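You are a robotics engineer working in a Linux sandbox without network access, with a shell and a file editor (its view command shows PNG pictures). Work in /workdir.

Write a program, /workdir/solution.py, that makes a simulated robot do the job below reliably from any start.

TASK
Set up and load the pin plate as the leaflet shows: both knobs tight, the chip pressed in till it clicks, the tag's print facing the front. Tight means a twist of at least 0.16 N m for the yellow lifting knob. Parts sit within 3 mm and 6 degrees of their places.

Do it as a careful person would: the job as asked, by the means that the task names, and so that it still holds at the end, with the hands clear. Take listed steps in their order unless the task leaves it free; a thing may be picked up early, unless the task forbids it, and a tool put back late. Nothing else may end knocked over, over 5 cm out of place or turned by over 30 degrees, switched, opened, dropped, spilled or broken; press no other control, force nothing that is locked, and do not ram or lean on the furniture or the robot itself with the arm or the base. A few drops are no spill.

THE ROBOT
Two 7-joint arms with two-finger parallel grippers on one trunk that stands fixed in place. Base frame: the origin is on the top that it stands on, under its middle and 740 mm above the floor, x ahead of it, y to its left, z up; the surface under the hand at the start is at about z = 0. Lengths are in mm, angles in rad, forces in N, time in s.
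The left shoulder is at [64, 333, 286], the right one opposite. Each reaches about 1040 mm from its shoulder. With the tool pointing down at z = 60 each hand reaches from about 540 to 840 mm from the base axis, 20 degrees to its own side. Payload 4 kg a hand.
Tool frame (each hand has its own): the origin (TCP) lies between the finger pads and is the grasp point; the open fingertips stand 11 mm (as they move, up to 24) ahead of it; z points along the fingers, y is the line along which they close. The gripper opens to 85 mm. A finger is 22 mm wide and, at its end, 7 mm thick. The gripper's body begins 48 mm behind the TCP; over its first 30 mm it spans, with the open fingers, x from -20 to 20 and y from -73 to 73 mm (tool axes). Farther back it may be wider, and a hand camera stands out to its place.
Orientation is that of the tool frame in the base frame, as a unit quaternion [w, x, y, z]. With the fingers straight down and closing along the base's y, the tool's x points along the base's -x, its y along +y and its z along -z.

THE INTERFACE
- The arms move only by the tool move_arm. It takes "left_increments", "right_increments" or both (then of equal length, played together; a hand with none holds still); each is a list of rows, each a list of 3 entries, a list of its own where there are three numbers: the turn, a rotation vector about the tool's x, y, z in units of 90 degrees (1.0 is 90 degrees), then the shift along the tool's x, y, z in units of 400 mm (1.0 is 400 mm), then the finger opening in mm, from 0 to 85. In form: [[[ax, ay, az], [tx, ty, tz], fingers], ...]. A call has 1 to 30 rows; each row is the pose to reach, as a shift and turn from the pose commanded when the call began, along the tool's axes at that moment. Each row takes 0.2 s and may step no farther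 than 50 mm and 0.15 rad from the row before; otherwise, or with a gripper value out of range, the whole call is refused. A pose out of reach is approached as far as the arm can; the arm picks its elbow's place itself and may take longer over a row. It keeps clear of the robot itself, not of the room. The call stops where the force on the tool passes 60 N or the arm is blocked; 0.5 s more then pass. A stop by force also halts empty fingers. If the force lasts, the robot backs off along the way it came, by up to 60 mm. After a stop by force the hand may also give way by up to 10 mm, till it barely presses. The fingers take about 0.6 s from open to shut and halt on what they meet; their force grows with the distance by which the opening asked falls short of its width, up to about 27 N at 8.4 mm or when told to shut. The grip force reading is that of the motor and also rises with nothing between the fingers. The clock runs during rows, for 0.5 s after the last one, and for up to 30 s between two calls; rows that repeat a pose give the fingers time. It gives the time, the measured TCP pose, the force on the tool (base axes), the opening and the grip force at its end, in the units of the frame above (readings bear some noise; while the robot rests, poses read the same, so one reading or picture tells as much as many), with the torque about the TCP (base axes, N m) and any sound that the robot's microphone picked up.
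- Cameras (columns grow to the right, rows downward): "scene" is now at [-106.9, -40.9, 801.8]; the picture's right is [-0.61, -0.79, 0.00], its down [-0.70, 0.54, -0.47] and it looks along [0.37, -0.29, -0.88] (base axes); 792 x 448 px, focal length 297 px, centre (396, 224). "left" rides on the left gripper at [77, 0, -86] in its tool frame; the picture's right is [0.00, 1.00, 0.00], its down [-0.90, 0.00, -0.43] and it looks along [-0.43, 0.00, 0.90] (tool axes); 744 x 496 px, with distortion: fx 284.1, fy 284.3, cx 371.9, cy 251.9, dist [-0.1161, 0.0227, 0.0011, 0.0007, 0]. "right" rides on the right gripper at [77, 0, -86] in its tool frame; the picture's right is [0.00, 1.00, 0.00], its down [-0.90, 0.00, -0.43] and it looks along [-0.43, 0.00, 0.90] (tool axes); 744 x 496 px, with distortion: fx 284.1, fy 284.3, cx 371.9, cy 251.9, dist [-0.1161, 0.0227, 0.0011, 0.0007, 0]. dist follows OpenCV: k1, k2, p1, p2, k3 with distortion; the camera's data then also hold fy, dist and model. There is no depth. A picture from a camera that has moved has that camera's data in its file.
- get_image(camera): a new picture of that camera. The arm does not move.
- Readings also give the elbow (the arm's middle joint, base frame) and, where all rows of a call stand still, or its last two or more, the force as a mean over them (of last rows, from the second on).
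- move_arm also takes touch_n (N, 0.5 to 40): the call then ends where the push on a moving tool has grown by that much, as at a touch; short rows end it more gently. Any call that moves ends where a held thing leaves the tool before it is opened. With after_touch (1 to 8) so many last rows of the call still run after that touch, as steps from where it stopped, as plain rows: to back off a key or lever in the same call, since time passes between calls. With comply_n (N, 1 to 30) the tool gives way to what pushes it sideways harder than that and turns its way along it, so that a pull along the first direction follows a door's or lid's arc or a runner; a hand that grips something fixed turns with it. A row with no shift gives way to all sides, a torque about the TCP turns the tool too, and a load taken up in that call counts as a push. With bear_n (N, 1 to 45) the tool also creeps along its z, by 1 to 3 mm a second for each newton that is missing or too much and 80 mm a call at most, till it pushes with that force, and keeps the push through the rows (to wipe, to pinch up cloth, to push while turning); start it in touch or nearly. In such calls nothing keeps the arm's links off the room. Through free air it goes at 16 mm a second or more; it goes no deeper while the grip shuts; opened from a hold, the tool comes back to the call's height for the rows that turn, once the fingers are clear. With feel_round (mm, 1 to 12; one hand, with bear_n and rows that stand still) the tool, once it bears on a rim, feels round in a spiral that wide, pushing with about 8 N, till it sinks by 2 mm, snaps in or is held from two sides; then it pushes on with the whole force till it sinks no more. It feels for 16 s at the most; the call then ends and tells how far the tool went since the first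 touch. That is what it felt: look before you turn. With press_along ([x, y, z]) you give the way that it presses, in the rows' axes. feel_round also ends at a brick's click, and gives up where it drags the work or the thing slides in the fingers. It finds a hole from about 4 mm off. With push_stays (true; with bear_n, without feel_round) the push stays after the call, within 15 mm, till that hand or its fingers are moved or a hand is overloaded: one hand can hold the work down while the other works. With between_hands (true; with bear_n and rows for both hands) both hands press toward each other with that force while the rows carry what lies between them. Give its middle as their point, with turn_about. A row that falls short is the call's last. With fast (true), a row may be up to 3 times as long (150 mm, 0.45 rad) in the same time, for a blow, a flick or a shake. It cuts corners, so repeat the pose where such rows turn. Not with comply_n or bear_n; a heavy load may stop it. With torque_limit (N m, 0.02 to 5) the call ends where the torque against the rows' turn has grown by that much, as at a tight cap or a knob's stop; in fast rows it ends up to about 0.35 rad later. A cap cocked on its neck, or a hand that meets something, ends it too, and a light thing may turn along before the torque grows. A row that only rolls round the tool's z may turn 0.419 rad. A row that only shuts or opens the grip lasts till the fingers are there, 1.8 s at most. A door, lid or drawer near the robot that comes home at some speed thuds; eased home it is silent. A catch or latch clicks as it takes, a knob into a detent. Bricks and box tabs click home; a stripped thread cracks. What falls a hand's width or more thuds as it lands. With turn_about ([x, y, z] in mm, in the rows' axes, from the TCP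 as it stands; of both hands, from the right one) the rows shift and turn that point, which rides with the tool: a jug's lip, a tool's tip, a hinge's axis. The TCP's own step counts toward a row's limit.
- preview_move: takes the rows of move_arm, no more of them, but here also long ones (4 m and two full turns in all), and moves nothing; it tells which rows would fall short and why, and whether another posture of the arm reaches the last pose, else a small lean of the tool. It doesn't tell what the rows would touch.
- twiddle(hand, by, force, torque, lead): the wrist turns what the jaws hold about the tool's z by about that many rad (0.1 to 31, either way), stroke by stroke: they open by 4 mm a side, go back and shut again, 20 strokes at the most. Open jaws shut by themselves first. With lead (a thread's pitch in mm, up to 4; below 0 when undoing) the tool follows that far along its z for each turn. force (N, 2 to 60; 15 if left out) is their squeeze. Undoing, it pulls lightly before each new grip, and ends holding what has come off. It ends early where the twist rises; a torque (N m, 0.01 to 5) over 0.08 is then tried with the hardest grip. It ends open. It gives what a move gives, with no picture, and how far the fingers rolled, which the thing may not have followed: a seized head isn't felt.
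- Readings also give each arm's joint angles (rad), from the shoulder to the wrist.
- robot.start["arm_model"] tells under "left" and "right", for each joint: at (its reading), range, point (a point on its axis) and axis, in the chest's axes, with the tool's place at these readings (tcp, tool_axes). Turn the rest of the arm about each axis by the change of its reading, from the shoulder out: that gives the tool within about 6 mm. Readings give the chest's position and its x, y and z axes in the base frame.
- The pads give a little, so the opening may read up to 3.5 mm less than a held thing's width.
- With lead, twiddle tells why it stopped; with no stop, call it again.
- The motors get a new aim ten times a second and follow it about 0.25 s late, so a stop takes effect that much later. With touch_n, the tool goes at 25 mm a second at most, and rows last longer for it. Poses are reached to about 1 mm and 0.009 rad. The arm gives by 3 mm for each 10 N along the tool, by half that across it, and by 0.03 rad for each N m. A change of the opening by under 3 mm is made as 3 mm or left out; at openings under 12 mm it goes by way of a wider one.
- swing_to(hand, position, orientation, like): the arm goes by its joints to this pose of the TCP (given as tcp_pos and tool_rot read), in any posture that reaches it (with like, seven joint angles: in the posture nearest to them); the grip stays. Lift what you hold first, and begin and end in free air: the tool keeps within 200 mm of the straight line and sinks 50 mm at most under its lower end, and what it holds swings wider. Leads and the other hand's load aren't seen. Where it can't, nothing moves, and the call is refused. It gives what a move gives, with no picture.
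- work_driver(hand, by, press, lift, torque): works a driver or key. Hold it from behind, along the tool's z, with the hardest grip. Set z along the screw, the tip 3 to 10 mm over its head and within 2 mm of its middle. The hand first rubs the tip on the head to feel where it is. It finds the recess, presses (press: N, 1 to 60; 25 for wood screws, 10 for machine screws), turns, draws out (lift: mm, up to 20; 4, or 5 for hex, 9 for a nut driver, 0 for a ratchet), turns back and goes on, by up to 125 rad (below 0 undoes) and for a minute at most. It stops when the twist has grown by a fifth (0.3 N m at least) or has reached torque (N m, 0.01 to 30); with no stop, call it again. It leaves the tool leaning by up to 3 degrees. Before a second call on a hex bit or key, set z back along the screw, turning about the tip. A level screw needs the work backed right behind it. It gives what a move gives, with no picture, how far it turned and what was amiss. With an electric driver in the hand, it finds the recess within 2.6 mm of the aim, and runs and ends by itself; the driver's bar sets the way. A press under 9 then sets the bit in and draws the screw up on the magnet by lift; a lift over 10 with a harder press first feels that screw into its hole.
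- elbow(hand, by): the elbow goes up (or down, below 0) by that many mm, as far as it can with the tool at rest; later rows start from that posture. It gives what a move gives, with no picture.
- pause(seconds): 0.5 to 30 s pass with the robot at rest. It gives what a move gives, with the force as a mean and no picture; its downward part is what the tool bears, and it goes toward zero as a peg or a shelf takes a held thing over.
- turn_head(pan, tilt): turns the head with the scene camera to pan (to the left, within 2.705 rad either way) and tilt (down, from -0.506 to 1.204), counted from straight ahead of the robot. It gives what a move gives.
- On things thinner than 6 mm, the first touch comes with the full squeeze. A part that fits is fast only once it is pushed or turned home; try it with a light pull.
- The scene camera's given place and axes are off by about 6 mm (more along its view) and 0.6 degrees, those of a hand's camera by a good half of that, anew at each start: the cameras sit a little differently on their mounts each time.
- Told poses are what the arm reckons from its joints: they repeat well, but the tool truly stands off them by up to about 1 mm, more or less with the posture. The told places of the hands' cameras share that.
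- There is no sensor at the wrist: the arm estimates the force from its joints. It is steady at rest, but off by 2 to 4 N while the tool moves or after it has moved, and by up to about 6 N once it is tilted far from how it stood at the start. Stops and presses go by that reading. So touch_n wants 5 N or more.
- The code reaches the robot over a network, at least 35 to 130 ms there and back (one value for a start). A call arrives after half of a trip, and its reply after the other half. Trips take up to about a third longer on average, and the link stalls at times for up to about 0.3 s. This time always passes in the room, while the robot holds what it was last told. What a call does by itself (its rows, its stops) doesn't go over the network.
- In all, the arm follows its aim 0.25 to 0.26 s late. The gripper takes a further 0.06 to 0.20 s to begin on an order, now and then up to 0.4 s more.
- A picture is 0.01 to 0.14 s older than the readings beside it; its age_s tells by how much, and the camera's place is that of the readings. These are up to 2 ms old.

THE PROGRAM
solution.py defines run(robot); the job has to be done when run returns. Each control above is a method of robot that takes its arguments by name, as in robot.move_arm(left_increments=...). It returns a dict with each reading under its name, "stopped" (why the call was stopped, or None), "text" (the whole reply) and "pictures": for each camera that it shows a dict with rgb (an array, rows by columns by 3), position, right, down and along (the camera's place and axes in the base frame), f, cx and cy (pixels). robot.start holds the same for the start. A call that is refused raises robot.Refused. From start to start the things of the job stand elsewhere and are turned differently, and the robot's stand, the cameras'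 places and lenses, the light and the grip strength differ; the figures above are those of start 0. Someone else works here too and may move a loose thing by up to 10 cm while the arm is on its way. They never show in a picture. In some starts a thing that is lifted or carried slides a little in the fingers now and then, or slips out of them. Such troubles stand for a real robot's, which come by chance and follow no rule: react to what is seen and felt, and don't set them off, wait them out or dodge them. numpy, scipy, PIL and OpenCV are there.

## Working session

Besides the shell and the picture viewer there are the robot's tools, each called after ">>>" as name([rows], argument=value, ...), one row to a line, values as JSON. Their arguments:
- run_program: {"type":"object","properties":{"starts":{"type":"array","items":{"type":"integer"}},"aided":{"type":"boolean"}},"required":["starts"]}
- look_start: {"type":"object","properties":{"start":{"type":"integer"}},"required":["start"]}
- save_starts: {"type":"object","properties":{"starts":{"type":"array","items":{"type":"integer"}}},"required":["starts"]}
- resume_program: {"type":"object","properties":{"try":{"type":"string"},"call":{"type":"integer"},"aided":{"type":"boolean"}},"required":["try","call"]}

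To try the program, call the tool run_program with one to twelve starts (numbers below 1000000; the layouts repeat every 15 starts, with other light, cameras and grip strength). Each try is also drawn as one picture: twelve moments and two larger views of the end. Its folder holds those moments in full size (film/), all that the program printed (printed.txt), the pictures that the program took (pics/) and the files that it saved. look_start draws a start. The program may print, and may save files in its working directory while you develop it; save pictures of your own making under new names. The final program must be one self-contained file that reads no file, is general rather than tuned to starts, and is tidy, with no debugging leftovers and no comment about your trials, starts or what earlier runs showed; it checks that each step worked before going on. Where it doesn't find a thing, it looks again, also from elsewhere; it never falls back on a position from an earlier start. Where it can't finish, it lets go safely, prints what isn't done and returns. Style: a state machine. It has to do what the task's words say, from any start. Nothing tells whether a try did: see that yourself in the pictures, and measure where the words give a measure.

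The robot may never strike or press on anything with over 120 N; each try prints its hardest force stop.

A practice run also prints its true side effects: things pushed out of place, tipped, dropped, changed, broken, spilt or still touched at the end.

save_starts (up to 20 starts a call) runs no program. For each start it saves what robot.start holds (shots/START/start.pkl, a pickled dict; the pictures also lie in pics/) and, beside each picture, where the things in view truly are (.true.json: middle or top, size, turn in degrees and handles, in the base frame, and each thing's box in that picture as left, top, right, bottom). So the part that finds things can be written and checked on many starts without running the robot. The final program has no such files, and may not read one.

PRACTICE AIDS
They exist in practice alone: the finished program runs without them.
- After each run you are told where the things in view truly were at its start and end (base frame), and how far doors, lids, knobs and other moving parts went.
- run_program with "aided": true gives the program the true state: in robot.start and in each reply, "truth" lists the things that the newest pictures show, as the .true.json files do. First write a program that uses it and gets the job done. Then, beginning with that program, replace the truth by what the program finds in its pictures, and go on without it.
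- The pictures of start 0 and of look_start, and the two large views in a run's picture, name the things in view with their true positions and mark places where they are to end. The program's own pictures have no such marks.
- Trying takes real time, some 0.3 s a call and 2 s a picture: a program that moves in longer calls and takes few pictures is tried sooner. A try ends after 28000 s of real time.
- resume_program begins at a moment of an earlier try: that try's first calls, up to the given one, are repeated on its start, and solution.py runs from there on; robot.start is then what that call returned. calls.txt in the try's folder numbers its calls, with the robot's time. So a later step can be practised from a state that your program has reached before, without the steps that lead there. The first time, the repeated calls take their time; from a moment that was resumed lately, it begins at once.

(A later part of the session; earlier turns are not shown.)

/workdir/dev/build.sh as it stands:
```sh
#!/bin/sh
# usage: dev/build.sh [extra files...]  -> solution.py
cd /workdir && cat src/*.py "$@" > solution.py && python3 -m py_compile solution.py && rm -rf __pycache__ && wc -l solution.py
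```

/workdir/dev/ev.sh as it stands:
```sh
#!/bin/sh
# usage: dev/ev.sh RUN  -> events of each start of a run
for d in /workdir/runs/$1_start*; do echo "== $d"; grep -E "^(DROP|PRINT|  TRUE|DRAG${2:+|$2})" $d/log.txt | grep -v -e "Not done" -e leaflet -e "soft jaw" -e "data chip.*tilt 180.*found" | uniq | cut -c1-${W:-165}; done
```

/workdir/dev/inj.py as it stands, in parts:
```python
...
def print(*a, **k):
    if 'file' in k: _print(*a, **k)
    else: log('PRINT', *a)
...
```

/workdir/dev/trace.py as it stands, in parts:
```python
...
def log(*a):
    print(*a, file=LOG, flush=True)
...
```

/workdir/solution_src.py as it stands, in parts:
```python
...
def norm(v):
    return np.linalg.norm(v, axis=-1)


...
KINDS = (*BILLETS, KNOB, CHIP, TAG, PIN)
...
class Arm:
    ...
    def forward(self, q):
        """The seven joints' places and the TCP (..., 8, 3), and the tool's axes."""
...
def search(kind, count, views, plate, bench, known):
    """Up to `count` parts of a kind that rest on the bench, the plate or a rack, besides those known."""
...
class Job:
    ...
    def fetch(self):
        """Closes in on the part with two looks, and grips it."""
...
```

```bash
cd /workdir; W=170 dev/ev.sh 032 FETCH; grep -A10 "^DRAG" runs/032_start51/log.txt | cut -c1-200; grep -B12 -A2 "^DROP" runs/032_start48/log.txt | cut -c1-260
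```

```text
== /workdir/runs/032_start48
FETCH tag [ 169.5 -649.2   26.8]->[ 218.5 -193.8   33.3] RELAY lying right c4.6 open62 pick(l34 h-0) place(l-56 h-21) foot[-10.  -0.  50.]
PRINT setup failed the right arm did not arrive: stopped (right hand): the held thing left the tool; the commanded pose is now the measured one
DROP 0 tag at [ 218.45 -193.79   -0.18] local [ 18.43 195.44] yaw 339
== /workdir/runs/032_start49
FETCH tag [ 169.4 -648.7   27.1]->[ 237.4 -584.3   33.6] RELAY lying right c3.7 open62 pick(l34 h-0) place(l-56 h61) foot[-11.  -0.  51.]
DROP 0 tag at [ 237.4  -584.35    0.1 ] local [  37.98 -195.66] yaw 61
  TRUE green order tag [237.0, -587.0, 6.0] tilt 100 yaw 165.0 found 2.1 [-0.24 -0.95  0.21]
FETCH tag [ 236.6 -585.     5.8]L->[ 340.  -320.     1.6] RELAY lying right c3.1 open56 pick(l-10 h-105) place(l-22 h-90) foot[-15.  -0.  30.]
FETCH tag [ 339.3 -320.3    1.6]L->[ 169.4 -648.7   27.1] RELAY right c4.6 open56 pick(l-45 h-91) place(l45 h-0) foot[-20.  -0.  50.]
FETCH tag [ 169.3 -648.4   27.1]->[ 195.4 -195.9   33.6] RELAY lying right c3.2 open62 pick(l56 h0) place(l-34 h-32) foot[-25.  -0.  43.]
DROP 1 tag at [ 195.39 -195.85    0.1 ] local [ -4.09 192.83] yaw 328
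  TRUE green order tag [201.0, -197.0, 8.0] tilt 97 yaw -116.0 found 1.5 [ 0.9  -0.41  0.15]
FETCH tag [ 200.4 -195.7    7.6]L->[ 352.  -356.     1.6] RELAY lying left c3.2 open60 pick(l22 h-115) place(l11 h-90) foot[-10.  24.  20.]
FETCH tag [ 351.8 -356.5    1.6]L->[ 169.4 -648.7   27.1] RELAY right c3.8 open62 pick(l45 h-179) place(l-45 h180) foot[20. -0. 50.]
== /workdir/runs/032_start51
FETCH tag [ 169.9 -650.8   26.7]->[ 192.7 -581.2   33.2] RELAY lying right c5.6 open62 pick(l-34 h180) place(l56 h-170) foot[13. -0. 55.]
DROP 0 tag at [ 192.71 -581.17   -0.29] local [  -7.21 -190.4 ] yaw 10
  TRUE green order tag [186.0, -584.0, 7.0] tilt 78 yaw 107.0 found 1.3 [-0.93 -0.28 -0.24]
DRAG
  TRUE green order tag [108.0, -589.0, 2.0] tilt 90 yaw 99.0 found 1.0 [-0.99 -0.16  0.  ]
FETCH tag [ 107.9 -589.6    1.2]L->[264.  -44.    1.2] RELAY lying right c5.2 open62 pick(l-34 h-171) place(l-34 h0) foot[-26.  -0.  44.]
FETCH tag [263.3 -45.6   1.2]L->[ 169.9 -650.8   26.7] RELAY right c6.1 open62 pick(l56 h-180) place(l-34 h180) foot[10. -0. 50.]
FETCH tag [ 169.4 -650.2   26.7]->[ 221.7 -580.4   33.2] RELAY lying right c5.5 open62 pick(l-34 h180) place(l56 h84) foot[13. -0. 55.]
PRINT setup failed the jaws do not hold the tag as they should
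DROP 1 tag at [ 221.74 -580.43   -0.29] local [  21.82 -189.65] yaw 264
  TRUE green order tag [171.0, -651.0, 27.0] tilt 175 yaw -90.0 found 1.2 [-0. -0. -1.]
FETCH tag [ 169.9 -650.8   26.7]U->[ 362.  -168.     1.2] RELAY lying right c6.3 open62 pick(l45 h-0) place(l-45 h-90) foot[11. -0. 19.]
PRINT carry the right arm did not arrive: stopped (right hand): the held thing left the tool; the commanded pose is now the measured one
  TRUE green order tag [375.0, -457.0, 2.0] tilt 90 yaw 136.0 found 1.4 [-0.7  -0.72  0.  ]
FETCH tag [ 374.5 -458.1    1.2]L->[ 169.9 -650.8   26.7] RELAY right c5.3 open62 pick(l34 h46) place(l-56 h-0) foot[26. -0. 44.]
== /workdir/runs/032_start53
== /workdir/runs/032_start55
FETCH tag [ 168.4 -649.5   26.8]->[ 235.9 -197.2   33.3] RELAY lying right c4.6 open62 pick(l45 h-0) place(l-45 h67) foot[-12.  -0.  43.]
PRINT setup failed the jaws do not hold the tag as they should
DROP 0 tag at [ 235.92 -197.24   -0.2 ] local [ 36.66 192.4 ] yaw 67
FETCH tag [ 168.4 -649.5   26.8]->[ 232.1 -192.1   33.3] RELAY lying right c4.7 open62 pick(l45 h-0) place(l-45 h106) foot[-12.  -0.  43.]
PRINT setup failed the jaws do not hold the tag as they should
DROP 1 tag at [ 232.1  -192.08   -0.2 ] local [ 32.83 197.56] yaw 106
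== /workdir/runs/032_start58
FETCH tag [ 169.6 -650.7   26.7]->[ 188.3 -580.7   33.2] RELAY lying right c3.8 open62 pick(l45 h-0) place(l-45 h-73) foot[-12.  -0.  43.]
DROP 0 tag at [ 188.3  -580.72   -0.28] local [ -11.37 -190.04] yaw 287
  TRUE green order tag [188.0, -581.0, 8.0] tilt 95 yaw 15.0 found 1.9 [ 0.28 -0.95 -0.12]
FETCH tag [ 187.6 -581.7    6.3]L->[ 354.  -330.     1.2] RELAY lying right c5.4 open56 pick(l4 h-75) place(l11 h0) foot[-39.  -0.  15.]
FETCH tag [ 354.5 -330.9    1.2]L->[ 169.6 -650.7   26.7] RELAY right c3.9 open62 pick(l45 h-180) place(l-45 h180) foot[20. -0. 50.]
FETCH tag [ 169.1 -650.8   26.7]->[ 236.1 -198.9   33.2] RELAY lying right c4.9 open62 pick(l-45 h-180) place(l45 h-137) foot[12. -0. 43.]
DROP 1 tag at [ 236.12 -198.87   -0.28] local [ 36.12 191.85] yaw 43
  TRUE green order tag [238.0, -197.0, 20.0] tilt 92 yaw 134.0 found 1.2 [ 0.72  0.68 -0.08]
FETCH tag [ 238.4 -198.    19.5]L->[ 354.  -330.     1.2] RELAY lying right c3.1 open60 pick(l41 h133) place(l45 h90) foot[-10. -24.  21.]
FETCH tag [ 353.3 -329.1    1.2]L->[ 169.6 -650.7   26.7] RELAY right c3.3 open62 pick(l34 h-180) place(l-56 h180) foot[26. -0. 44.]
DRAG
    73 t186 swing l   pos [405.7 413.5 334.3] F [ 1.3 -0.9  0.1] T [0.06 0.11 0.03] op 85.2 gf 0.2 q [ 1.81 -0.61  1.38  1.68  0.59  1.58  2.52]  
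    74 t188 move_ r 2  pos [ 133.2 -694.   333.6] F [ 0.2 -0.4  0. ] T [ 0.06 -0.02  0.03] op 0.0 gf 32.0 q   
    75 t191 swing r   pos [ 230.2 -584.4  106. ] F [ 0.3 -0.3  0.5] T [ 0.04  0.11 -0.04] op 0.0 gf 32.2 q [-1.46  0.41 -0.62  2.23  0.42  0.61  0.27]  
    76 t191 picture 24 right truth [('nest pin', [250.0, -632.0, 25.0], 0, 90.0), ('nest pin', [214.0, -632.0, 25.0], 0, 90.0)]
  bias [ 0.35 -0.25  0.13] at [ 185.77 -584.9     6.11]
    77 t192 move_ r 1  pos [ 230.5 -584.6  106.3] F [ 0.5 -0.2 -0.1] T [ 0.02  0.13 -0.05] op 0.0 gf 32.1 q   
    78 t197 move_ r 22 {'touch_n': 6} pos [ 230.5 -585.    23.5] F [0.3 0.4 0.3] T [-0.15  0.04 -0.02] op 0.0 gf 32.0 q [-1.23  0.61 -0.32  2.31  0.65  0.31  0.07] stopped in row 22 (right hand): the 
    79 t198 move_ r 1  pos [ 230.7 -585.    24.4] F [ 0.5  0.3 -1. ] T [-0.11  0.1  -0.06] op 0.0 gf 31.8 q   
    80 t203 move_ r 23 {'touch_n': 18} pos [ 143.4 -585.4   26.1] F [2.6 0.2 7.2] T [ 0.    0.14 -0.05] op 0.0 gf 32.6 q [-1.47  0.57 -0.27  2.43  0.75  0.21  0.24]  
    81 t204 move_ r 3  pos [ 142.8 -584.9   45.1] F [-0.2  1.1 -0.9] T [-0.19 -0.09 -0.19] op 0.0 gf 31.6 q   
    29 t70 move_ r 2  pos [ 150.9 -649.1   77.4] F [-1.7 -2.1  2. ] T [ 0.29 -0.14  0.08] op 61.9 gf 0.1 q   
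    30 t70 picture 10 right truth [('nest pin', [214.0, -668.0, 25.0], 0, 90.0), ('nest pin', [214.0, -632.0, 25.0], 0, 90.0)]
  sighted [ 169.86 -649.37   26.82] moved [-0.04 -0.22  0.  ] score 0.67 []
    31 t70 move_ r 1  pos [ 150.8 -649.4   77.8] F [-2.  -2.4  2. ] T [ 0.22 -0.07  0.09] op 61.9 gf 0.1 q   
    32 t72 move_ r 7 {'touch_n': 10} pos [ 150.5 -649.4   50.1] F [-1.4 -0.5  0.8] T [ 0.08 -0.23  0.02] op 61.9 gf 0.1 q [-2.23  0.77 -0.56  2.24 -0.52  0.4   2.28]  
    33 t74 move_ r 2  pos [ 150.4 -649.6   50.2] F [-1.2 -1.1  0.8] T [ 0.16 -0.14  0.06] op 50.0 gf 40.7 q   
LIFT
    34 t75 move_ r 3  pos [ 150.6 -649.4   66.4] F [-1.  -3.  -1.3] T [ 0.2  -0.24  0.09] op 50.0 gf 40.9 q   
    35 t76 move_ r 3  pos [ 150.1 -648.7  130.6] F [-0.2 -1.8 -1.4] T [ 0.15 -0.05  0.04] op 50.0 gf 40.4 q   
CARRY
    36 t80 swing r   pos [ 329.4 -478.7  142.2] F [0.7 0.8 0.3] T [-0.05  0.17 -0.23] op 0.0 gf 16.3 q [-1.23  0.56 -0.34  2.   -0.39  1.04  1.09] stopped (right hand): the held thing left the tool; the commanded pose is now the measured one heard: thud
PRINT setup failed the right arm did not arrive: stopped (right hand): the held thing left the tool; the commanded pose is now the measured one
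DROP 0 tag at [ 218.45 -193.79   -0.18] local [ 18.43 195.44] yaw 339
RECOVER
    37 t81 move_ r 2  pos [ 328.3 -480.5  142.2] F [ 1.6 -0.2  0.1] T [0.19 0.22 0.16] op 0.0 gf 32.8 q   heard: thud, thud
```

```bash
cd /workdir; grep -B8 -A3 "^PRINT setup" runs/032_start55/log.txt | cut -c1-220 | head -30; cat > dev/t63.py <<'E'
import re,glob,numpy as np,ast
for f in sorted(glob.glob('/workdir/runs/0[123]*/log.txt')):
    L=open(f).read().split('\n');fetch=None;prev=None;st=None
    for i,l in enumerate(L):
        if l.startswith('FETCH'): fetch=l
        if l[:1].isupper(): st=l.split()[0]
        m=re.search(r't(\d+) (\w+) (\w) .*pos \[([^\]]*)\]',l)
        if m and 'held thing left' in l and 'DROP' not in L[i+1]+L[i+2]+L[i-1]+L[i-2] or m and 'held thing left' in l and 'setup failed' in L[i+1]:
            p=np.array(m[4].split(),float);kind=fetch.split()[1][:3]
            P=next((x for x in L[i:] if x.startswith('  parts')),None)
            d=''
            if P:
                c=[q for q in ast.literal_eval(P[8:]) if q[0]==kind and (kind!='pin' or q[2]==0)]
                d=' '.join('%s%d d%.0f'%(q[1],q[2],np.hypot(*(p-q[1])[:2])) for q in c)
            print(f.split('/')[-2],kind,st,m[2],'from',prev.round(),'at',p.round(),d[:110])
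        if m: prev=np.array(m[4].split(),float)
E
python3 dev/t63.py
```

```text
    29 t69 picture 9 right truth []
  sighted [ 168.87 -649.23   26.8 ] moved [0.43 0.29 0.  ] score 0.57 []
    30 t70 move_ r 2  pos [ 146.5 -648.8   76.1] F [0.1 2.  0.6] T [ 0.02  0.15 -0.07] op 62.0 gf 0.0 q   
    31 t70 picture 10 right truth [('nest pin', [214.0, -668.0, 25.0], 0, 90.0), ('nest pin', [214.0, -632.0, 25.0], 0, 90.0)]
  sighted [ 168.8  -649.31   26.8 ] moved [-0.07 -0.07  0.  ] score 0.63 []
    32 t71 move_ r 1  pos [ 146.5 -649.    76.7] F [0.5 2.  0.6] T [ 0.06  0.23 -0.05] op 62.0 gf 0.0 q   
    33 t73 move_ r 9 {'touch_n': 10} pos [ 146.8 -649.    40.9] F [1.1 1.8 1. ] T [-0.06  0.22 -0.05] op 62.0 gf 0.0 q [-1.96  0.82  0.    2.2   2.06 -0.84 -0.14]  
    34 t75 move_ r 2  pos [ 146.  -648.7   41.7] F [-2.4  4.9  1.6] T [-0.07  0.34 -0.18] op 0.0 gf 23.8 q   
PRINT setup failed the jaws do not hold the tag as they should
DROP 0 tag at [ 235.92 -197.24   -0.2 ] local [ 36.66 192.4 ] yaw 67
RECOVER
    35 t77 move_ r 2  pos [ 145.8 -649.6   41.6] F [-2.8  3.9  1.3] T [-0.1   0.24 -0.26] op 8.1 gf 0.1 q   
--
    84 t212 picture 28 right truth []
  sighted [ 168.73 -649.8    26.8 ] moved [ 0.29 -0.27  0.  ] score 0.57 []
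    85 t213 move_ r 2  pos [ 146.3 -649.6   76.7] F [-0.9  3.3  0. ] T [-0.21 -0.12 -0.38] op 62.3 gf 0.0 q   
    86 t213 picture 29 right truth [('nest pin', [214.0, -668.0, 25.0], 0, 90.0), ('nest pin', [214.0, -632.0, 25.0], 0, 90.0)]
  sighted [ 168.39 -649.73   26.8 ] moved [-0.33  0.06  0.  ] score 0.64 []
    87 t214 move_ r 1  pos [ 146.2 -649.6   77.2] F [-0.5  3.3 -0.2] T [-0.19 -0.09 -0.41] op 62.3 gf 0.1 q   
    88 t216 move_ r 9 {'touch_n': 10} pos [ 146.4 -649.7   41.5] F [-0.5  2.9  0.6] T [-0.22 -0.06 -0.21] op 62.3 gf 0.1 q [-1.97  0.82 -0.    2.2   2.07 -0.84 -0.15]  
    89 t218 move_ r 2  pos [ 145.9 -649.7   41.5] F [-1.8  3.8  0.5] T [-0.16 -0.2  -0.35] op 0.0 gf 24.2 q   
PRINT setup failed the jaws do not hold the tag as they should
DROP 1 tag at [ 232.1  -192.08   -0.2 ] local [ 32.83 197.56] yaw 106
RECOVER
    90 t219 move_ r 2  pos [ 145.8 -650.4   41.5] F [-2.7  1.9  0.1] T [-0.06  0.09 -0.36] op 7.1 gf 0.1 q   
017_start32 pin LIFT move_ from [ 204. -572.   42.] at [ 204. -572.  106.] [206, -592, 5]0 d20
017_start32 pin SURVEY swing from [ 204. -572.  106.] at [ 204. -572.  106.] [206, -592, 5]0 d20
020_start48 pin SEAT move_ from [ 275. -337.  122.] at [ 275. -336.   79.] [283, -341, 26]0 d10
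020_start48 pin CARRY swing from [ 280. -341.  107.] at [ 492. -301.  156.] 
020_start49 kno CARRY swing from [  16. -511.  115.] at [  68. -556.  114.] [200, -259, 35]1 d325 [54, -476, 15]-1 d82
020_start52 pin CARRY swing from [ 286. -669.  122.] at [ 292. -492.  123.] [310, -494, 6]0 d18
020_start57 chi CARRY swing from [ 321. -344.  124.] at [ 321. -342.  123.] [345, -304, 10]1 d45
022_start62 pin CARRY swing from [ 356. -330.  108.] at [ 199. -486.  131.] [132, -486, 26]0 d67
022_start62 pin CARRY swing from [ 251. -112.  124.] at [ 262. -226.  125.] [289, -259, 26]0 d43
022_start63 pin LIFT move_ from [ 301. -623.   60.] at [ 300. -624.  102.] 
022_start63 bra LIFT move_ from [   2. -667.   74.] at [   2. -668.  166.] [155, -337, 50]1 d364 [-47, -667, 16]0 d50
022_start63 bra RECOVER move_ from [   2. -668.  166.] at [   2. -667.  166.] [155, -337, 50]1 d364 [-47, -667, 16]0 d50
022_start63 bra LIFT move_ from [ -25. -666.   43.] at [ -25. -666.  130.] [155, -338, 50]1 d374 [-32, -680, 16]0 d16
022_start64 pin CARRY swing from [ 220. -542.  129.] at [ 196. -467.  124.] [197, -475, 26]0 d8
026_start71 pin SEAT move_ from [ 233. -363.  124.] at [ 233. -363.   76.] 
026_start71 pin CARRY swing from [ 286. -148.  125.] at [ 226. -442.  125.] [205, -449, 26]0 d22
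026_start74 pin CARRY swing from [ 250. -148.  124.] at [ 330. -434.  139.] [361, -471, 6]0 d48
026_start81 pin CARRY swing from [ 285. -632.  124.] at [ 341. -431.  138.] [357, -406, 6]0 d29
026_start81 pin LIFT move_ from [ 361. -391.   43.] at [ 361. -390.  108.] [346, -384, 6]0 d16
027_start46 pin LIFT move_ from [ 202. -737.   57.] at [ 203. -737.  120.] [232, -705, 22]0 d43
027_start46 pin CARRY swing from [ 234. -706.  107.] at [ 306. -609.  117.] 
027_start46 pin CARRY swing from [ 218. -681.  125.] at [ 256. -611.  125.] [239, -589, 26]0 d28
027_start48 pin CARRY swing from [ 359. -368.  108.] at [ 303. -518.  132.] [335, -458, 6]0 d68
027_start49 pin CARRY swing from [ 226. -598.  133.] at [ 351. -420.  111.] [344, -426, 6]0 d9
027_start49 pin LIFT move_ from [ 316. -334.   40.] at [ 316. -334.  105.] [308, -350, 6]0 d18
028_start69 tag CARRY swing from [ 210. -686.  112.] at [ 290. -620.  120.] [336, -531, 2]0 d100
029_start49 tag LIFT move_ from [ 371. -424.   40.] at [ 371. -425.  109.] [352, -424, 2]0 d19
029_start51 tag FETCH move_ from [ 150. -651.   55.] at [ 150. -650.   56.] [170, -651, 27]1 d20
030_start48 tag CARRY move_ from [ 234. -569.  108.] at [ 233. -570.   55.] [198, -582, 7]0 d37
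032_start48 tag CARRY swing from [ 150. -649.  131.] at [ 329. -479.  142.] 
032_start51 tag CARRY swing from [ 152. -651.  138.] at [ 312. -458.  148.] [374, -458, 1]0 d62
```

```bash
cd /workdir; cat > dev/t64.py <<'E'
exec(open('/workdir/dev/rlib.py').read())
R=[]
for d in sorted(glob.glob('/workdir/runs/%s_start*'%sys.argv[1])):
    T={int(l.split()[0]):float(l.split()[1]) for l in open(d+'/calls.txt') if l[0].isdigit()}
    st=None;Q={};prevswing=False
    for l in open(d+'/log.txt'):
        if l[:1].isupper(): st=l.split()[0];prevswing=False
        m=re.match(r'\s+(\d+) t\d+ (\w+) ([lr]) .*pos \[([^\]]*)\].* q \[([^\]]*)\]',l)
        if m:
            n=int(m[1]);q=np.array(m[5].split(),float);s={'l':'left','r':'right'}[m[3]]
            if m[2]=='swing' and prevswing==(s,n-1):
                w=ARMS[s].forward(np.linspace(Q[s],q,21))[0][:,7]
                R.append((st=='CARRY',np.abs(q-Q[s]).max(),norm(np.diff(w,axis=0)).sum(),T[n]-T[n-1]))
            Q[s]=q;prevswing=(s,n) if m[2]=='swing' else False
R=np.array(R,float);R=R[np.argsort(R[:,1])]
print(R[R[:,0]==1][::2]);print(R[R[:,0]==0][::12])
E
OPENBLAS_NUM_THREADS=1 python3 dev/t64.py 026
```

```text
[[  1.     0.1   61.16   1.1 ]
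 [  1.     0.14  72.83   1.2 ]
 [  1.     0.16  79.42   1.2 ]
 [  1.     0.16  94.46   1.2 ]
 [  1.     0.16 101.78   1.3 ]
 [  1.     0.16  99.51   1.2 ]
 [  1.     0.17 113.96   1.3 ]
 [  1.     0.17  98.29   1.1 ]
 [  1.     0.17  82.3    1.2 ]
 [  1.     0.17 144.41   1.2 ]
 [  1.     0.18 103.56   1.3 ]
 [  1.     0.19  33.47   1.4 ]
 [  1.     0.2   87.32   1.3 ]
 [  1.     0.21  90.63   1.4 ]
 [  1.     0.21  90.45   1.3 ]
 [  1.     0.21 108.93   1.3 ]
 [  1.     0.21  92.28   1.2 ]
 [  1.     0.22 151.58   1.4 ]
 [  1.     0.22 103.37   1.4 ]
 [  1.     0.22 116.59   1.4 ]
 [  1.     0.22  95.79   1.4 ]
 [  1.     0.23 157.48   2.1 ]
 [  1.     0.23  38.98   1.4 ]
 [  1.     0.23 147.21   1.4 ]
 [  1.     0.23 176.67   1.5 ]
 [  1.     0.23  70.12   1.5 ]
 [  1.     0.24 145.64   1.6 ]
 [  1.     0.24  69.1    1.5 ]
 [  1.     0.24  66.62   1.4 ]
 [  1.     0.24  67.74   1.4 ]
 [  1.     0.25 167.94   1.5 ]
 [  1.     0.25  45.21   1.4 ]
 [  1.     0.26 137.56   1.5 ]
 [  1.     0.26 207.66   1.6 ]
 [  1.     0.26  48.84   1.4 ]
 [  1.     0.29  87.72   1.5 ]
 [  1.     0.3  132.62   1.6 ]
 [  1.     0.31  99.43   1.6 ]
 [  1.     0.33  58.72   1.6 ]
 [  1.     0.36 122.1    2.5 ]
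 [  1.     0.37  75.9    2.5 ]
 [  1.     0.4  190.     1.8 ]
 [  1.     0.4  187.67   1.9 ]
 [  1.     0.42 188.51   1.9 ]
 [  1.     0.42 257.95   1.8 ]
 [  1.     0.42 258.07   1.9 ]
 [  1.     0.43 258.84   2.  ]
 [  1.     0.43 171.66   2.1 ]
 [  1.     0.48 249.92   2.2 ]
 [  1.     0.49 280.9    2.1 ]
 [  1.     0.49 141.7    2.5 ]
 [  1.     0.49 296.89   2.  ]
 [  1.     0.5  168.     2.3 ]
 [  1.     0.5  267.03   2.2 ]
 [  1.     0.51 297.78   2.  ]
 [  1.     0.52 200.6    2.2 ]
 [  1.     0.55 180.6    2.4 ]
 [  1.     0.59 193.79   2.5 ]
 [  1.     0.59 225.88   2.4 ]
 [  1.     0.6  220.46   2.5 ]
 [  1.     0.6  225.17   2.5 ]
 [  1.     0.61 222.93   2.5 ]
 [  1.     0.61 230.01   2.5 ]
 [  1.     0.64  98.23   2.7 ]
 [  1.     0.65  81.19   2.6 ]
 [  1.     0.77 213.99   2.9 ]
 [  1.     0.8  233.2    2.9 ]
 [  1.     0.95 158.81   3.9 ]
 [  1.     1.1  135.4    4.1 ]
 [  1.     1.36 402.72   4.8 ]
 [  1.     1.48 114.18   5.  ]]
[[  0.     0.17 150.8    1.1 ]
 [  0.     0.23 151.16   1.4 ]
 [  0.     0.46 317.19   2.1 ]
 [  0.     0.49 315.79   2.  ]
 [  0.     0.5  320.17   1.9 ]
 [  0.     0.59  75.1    2.5 ]
 [  0.     0.71 415.86   2.6 ]
 [  0.     0.77 351.3    2.7 ]
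 [  0.     0.83 274.73   2.8 ]
 [  0.     0.87 421.98   3.  ]
 [  0.     0.93  69.17   3.5 ]
 [  0.     1.18 389.43   3.7 ]
 [  0.     1.22 360.17   3.9 ]
 [  0.     1.26 405.1    3.9 ]
 [  0.     1.63 398.44   5.4 ]
 [  0.     2.08 401.78   6.7 ]
 [  0.     2.46 409.73   7.8 ]]
```

```bash
cd /workdir; cat > dev/t65.py <<'E'
exec(open('/workdir/dev/rlib.py').read())
rng=np.random.default_rng(0)
S=np.sort(rng.exponential(42,20000)*np.cos(rng.uniform(0,2*np.pi,20000)))
P=lambda d:1-np.searchsorted(S,d)/len(S)
risk=lambda w:P(425-w[...,0])+P(w[...,1]+900)
R=[]
for d in sorted(glob.glob('/workdir/runs/%s_start*'%sys.argv[1])):
    st=None;Q={};cur=[]
    for l in open(d+'/log.txt'):
        if l[:1].isupper():
            if cur and st=='CARRY':
                W=np.concatenate(cur);R.append((risk(W).mean(),risk(np.linspace(W[0],W[-1],50)).mean(),risk(W[0]),len(W)*.02,W[:,0].max(),max(W[0,0],W[-1,0]),W[:,2].max(),len(cur),KINDS.index([k for k in KINDS if k.name.startswith(kind)][0])))
            st=l.split()[0];cur=[]
            if st=='FETCH': kind=l.split()[1]
        m=re.match(r'\s+(\d+) t\d+ (\w+) ([lr]) .*pos \[([^\]]*)\].* q \[([^\]]*)\]',l)
        if m:
            q=np.array(m[5].split(),float);s={'l':'left','r':'right'}[m[3]]
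            if m[2]=='swing' and st=='CARRY':
                a=ARMS[s];p0=last
                cur.append(a.forward(np.linspace(Q[s],q,int(np.abs(q-Q[s]).max()/.02)+2))[0][:,7])
            if m[2]=='swing' or s not in Q: Q[s]=q
            last=m[4]
R=np.array(R,float)
print(len(R),'mean',R.mean(0).round(3).tolist(),'time weighted',np.average(R[:,0],weights=R[:,3]))
for k in range(6): print(KINDS[k].name,(R[:,-1]==k).sum(),R[R[:,-1]==k].mean(0).round(3).tolist())
print(np.histogram(R[:,4],np.arange(200,440,20)))
E
OPENBLAS_NUM_THREADS=1 python3 dev/t65.py 026
```

```text
252 mean [0.006, 0.003, 0.007, 0.879, 271.995, 254.02, 144.295, 1.56, 3.627] time weighted 0.007893799114804438
brass billet 25 [0.007, 0.004, 0.019, 0.812, 280.51, 257.109, 167.287, 1.36, 0.0]
aluminium billet 24 [0.009, 0.004, 0.018, 0.921, 281.198, 250.449, 176.692, 1.375, 1.0]
knob 27 [0.004, 0.001, 0.002, 0.891, 250.567, 222.906, 142.154, 1.704, 2.0]
chip 16 [0.006, 0.004, 0.004, 1.156, 286.125, 278.272, 133.004, 1.562, 3.0]
tag 12 [0.0, 0.0, 0.001, 0.492, 170.094, 170.094, 126.124, 1.0, 4.0]
pin 148 [0.006, 0.002, 0.005, 0.882, 279.708, 263.937, 138.242, 1.642, 5.0]
(array([19, 22, 43, 39, 32, 19, 13, 26,  8,  6,  0]), array([200, 220, 240, 260, 280, 300, 320, 340, 360, 380, 400, 420]))
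```

```bash
cd /workdir; dev/build.sh dev/trace.py; cp solution.py dev/sol_033.py
```

```text
2164 solution.py
```

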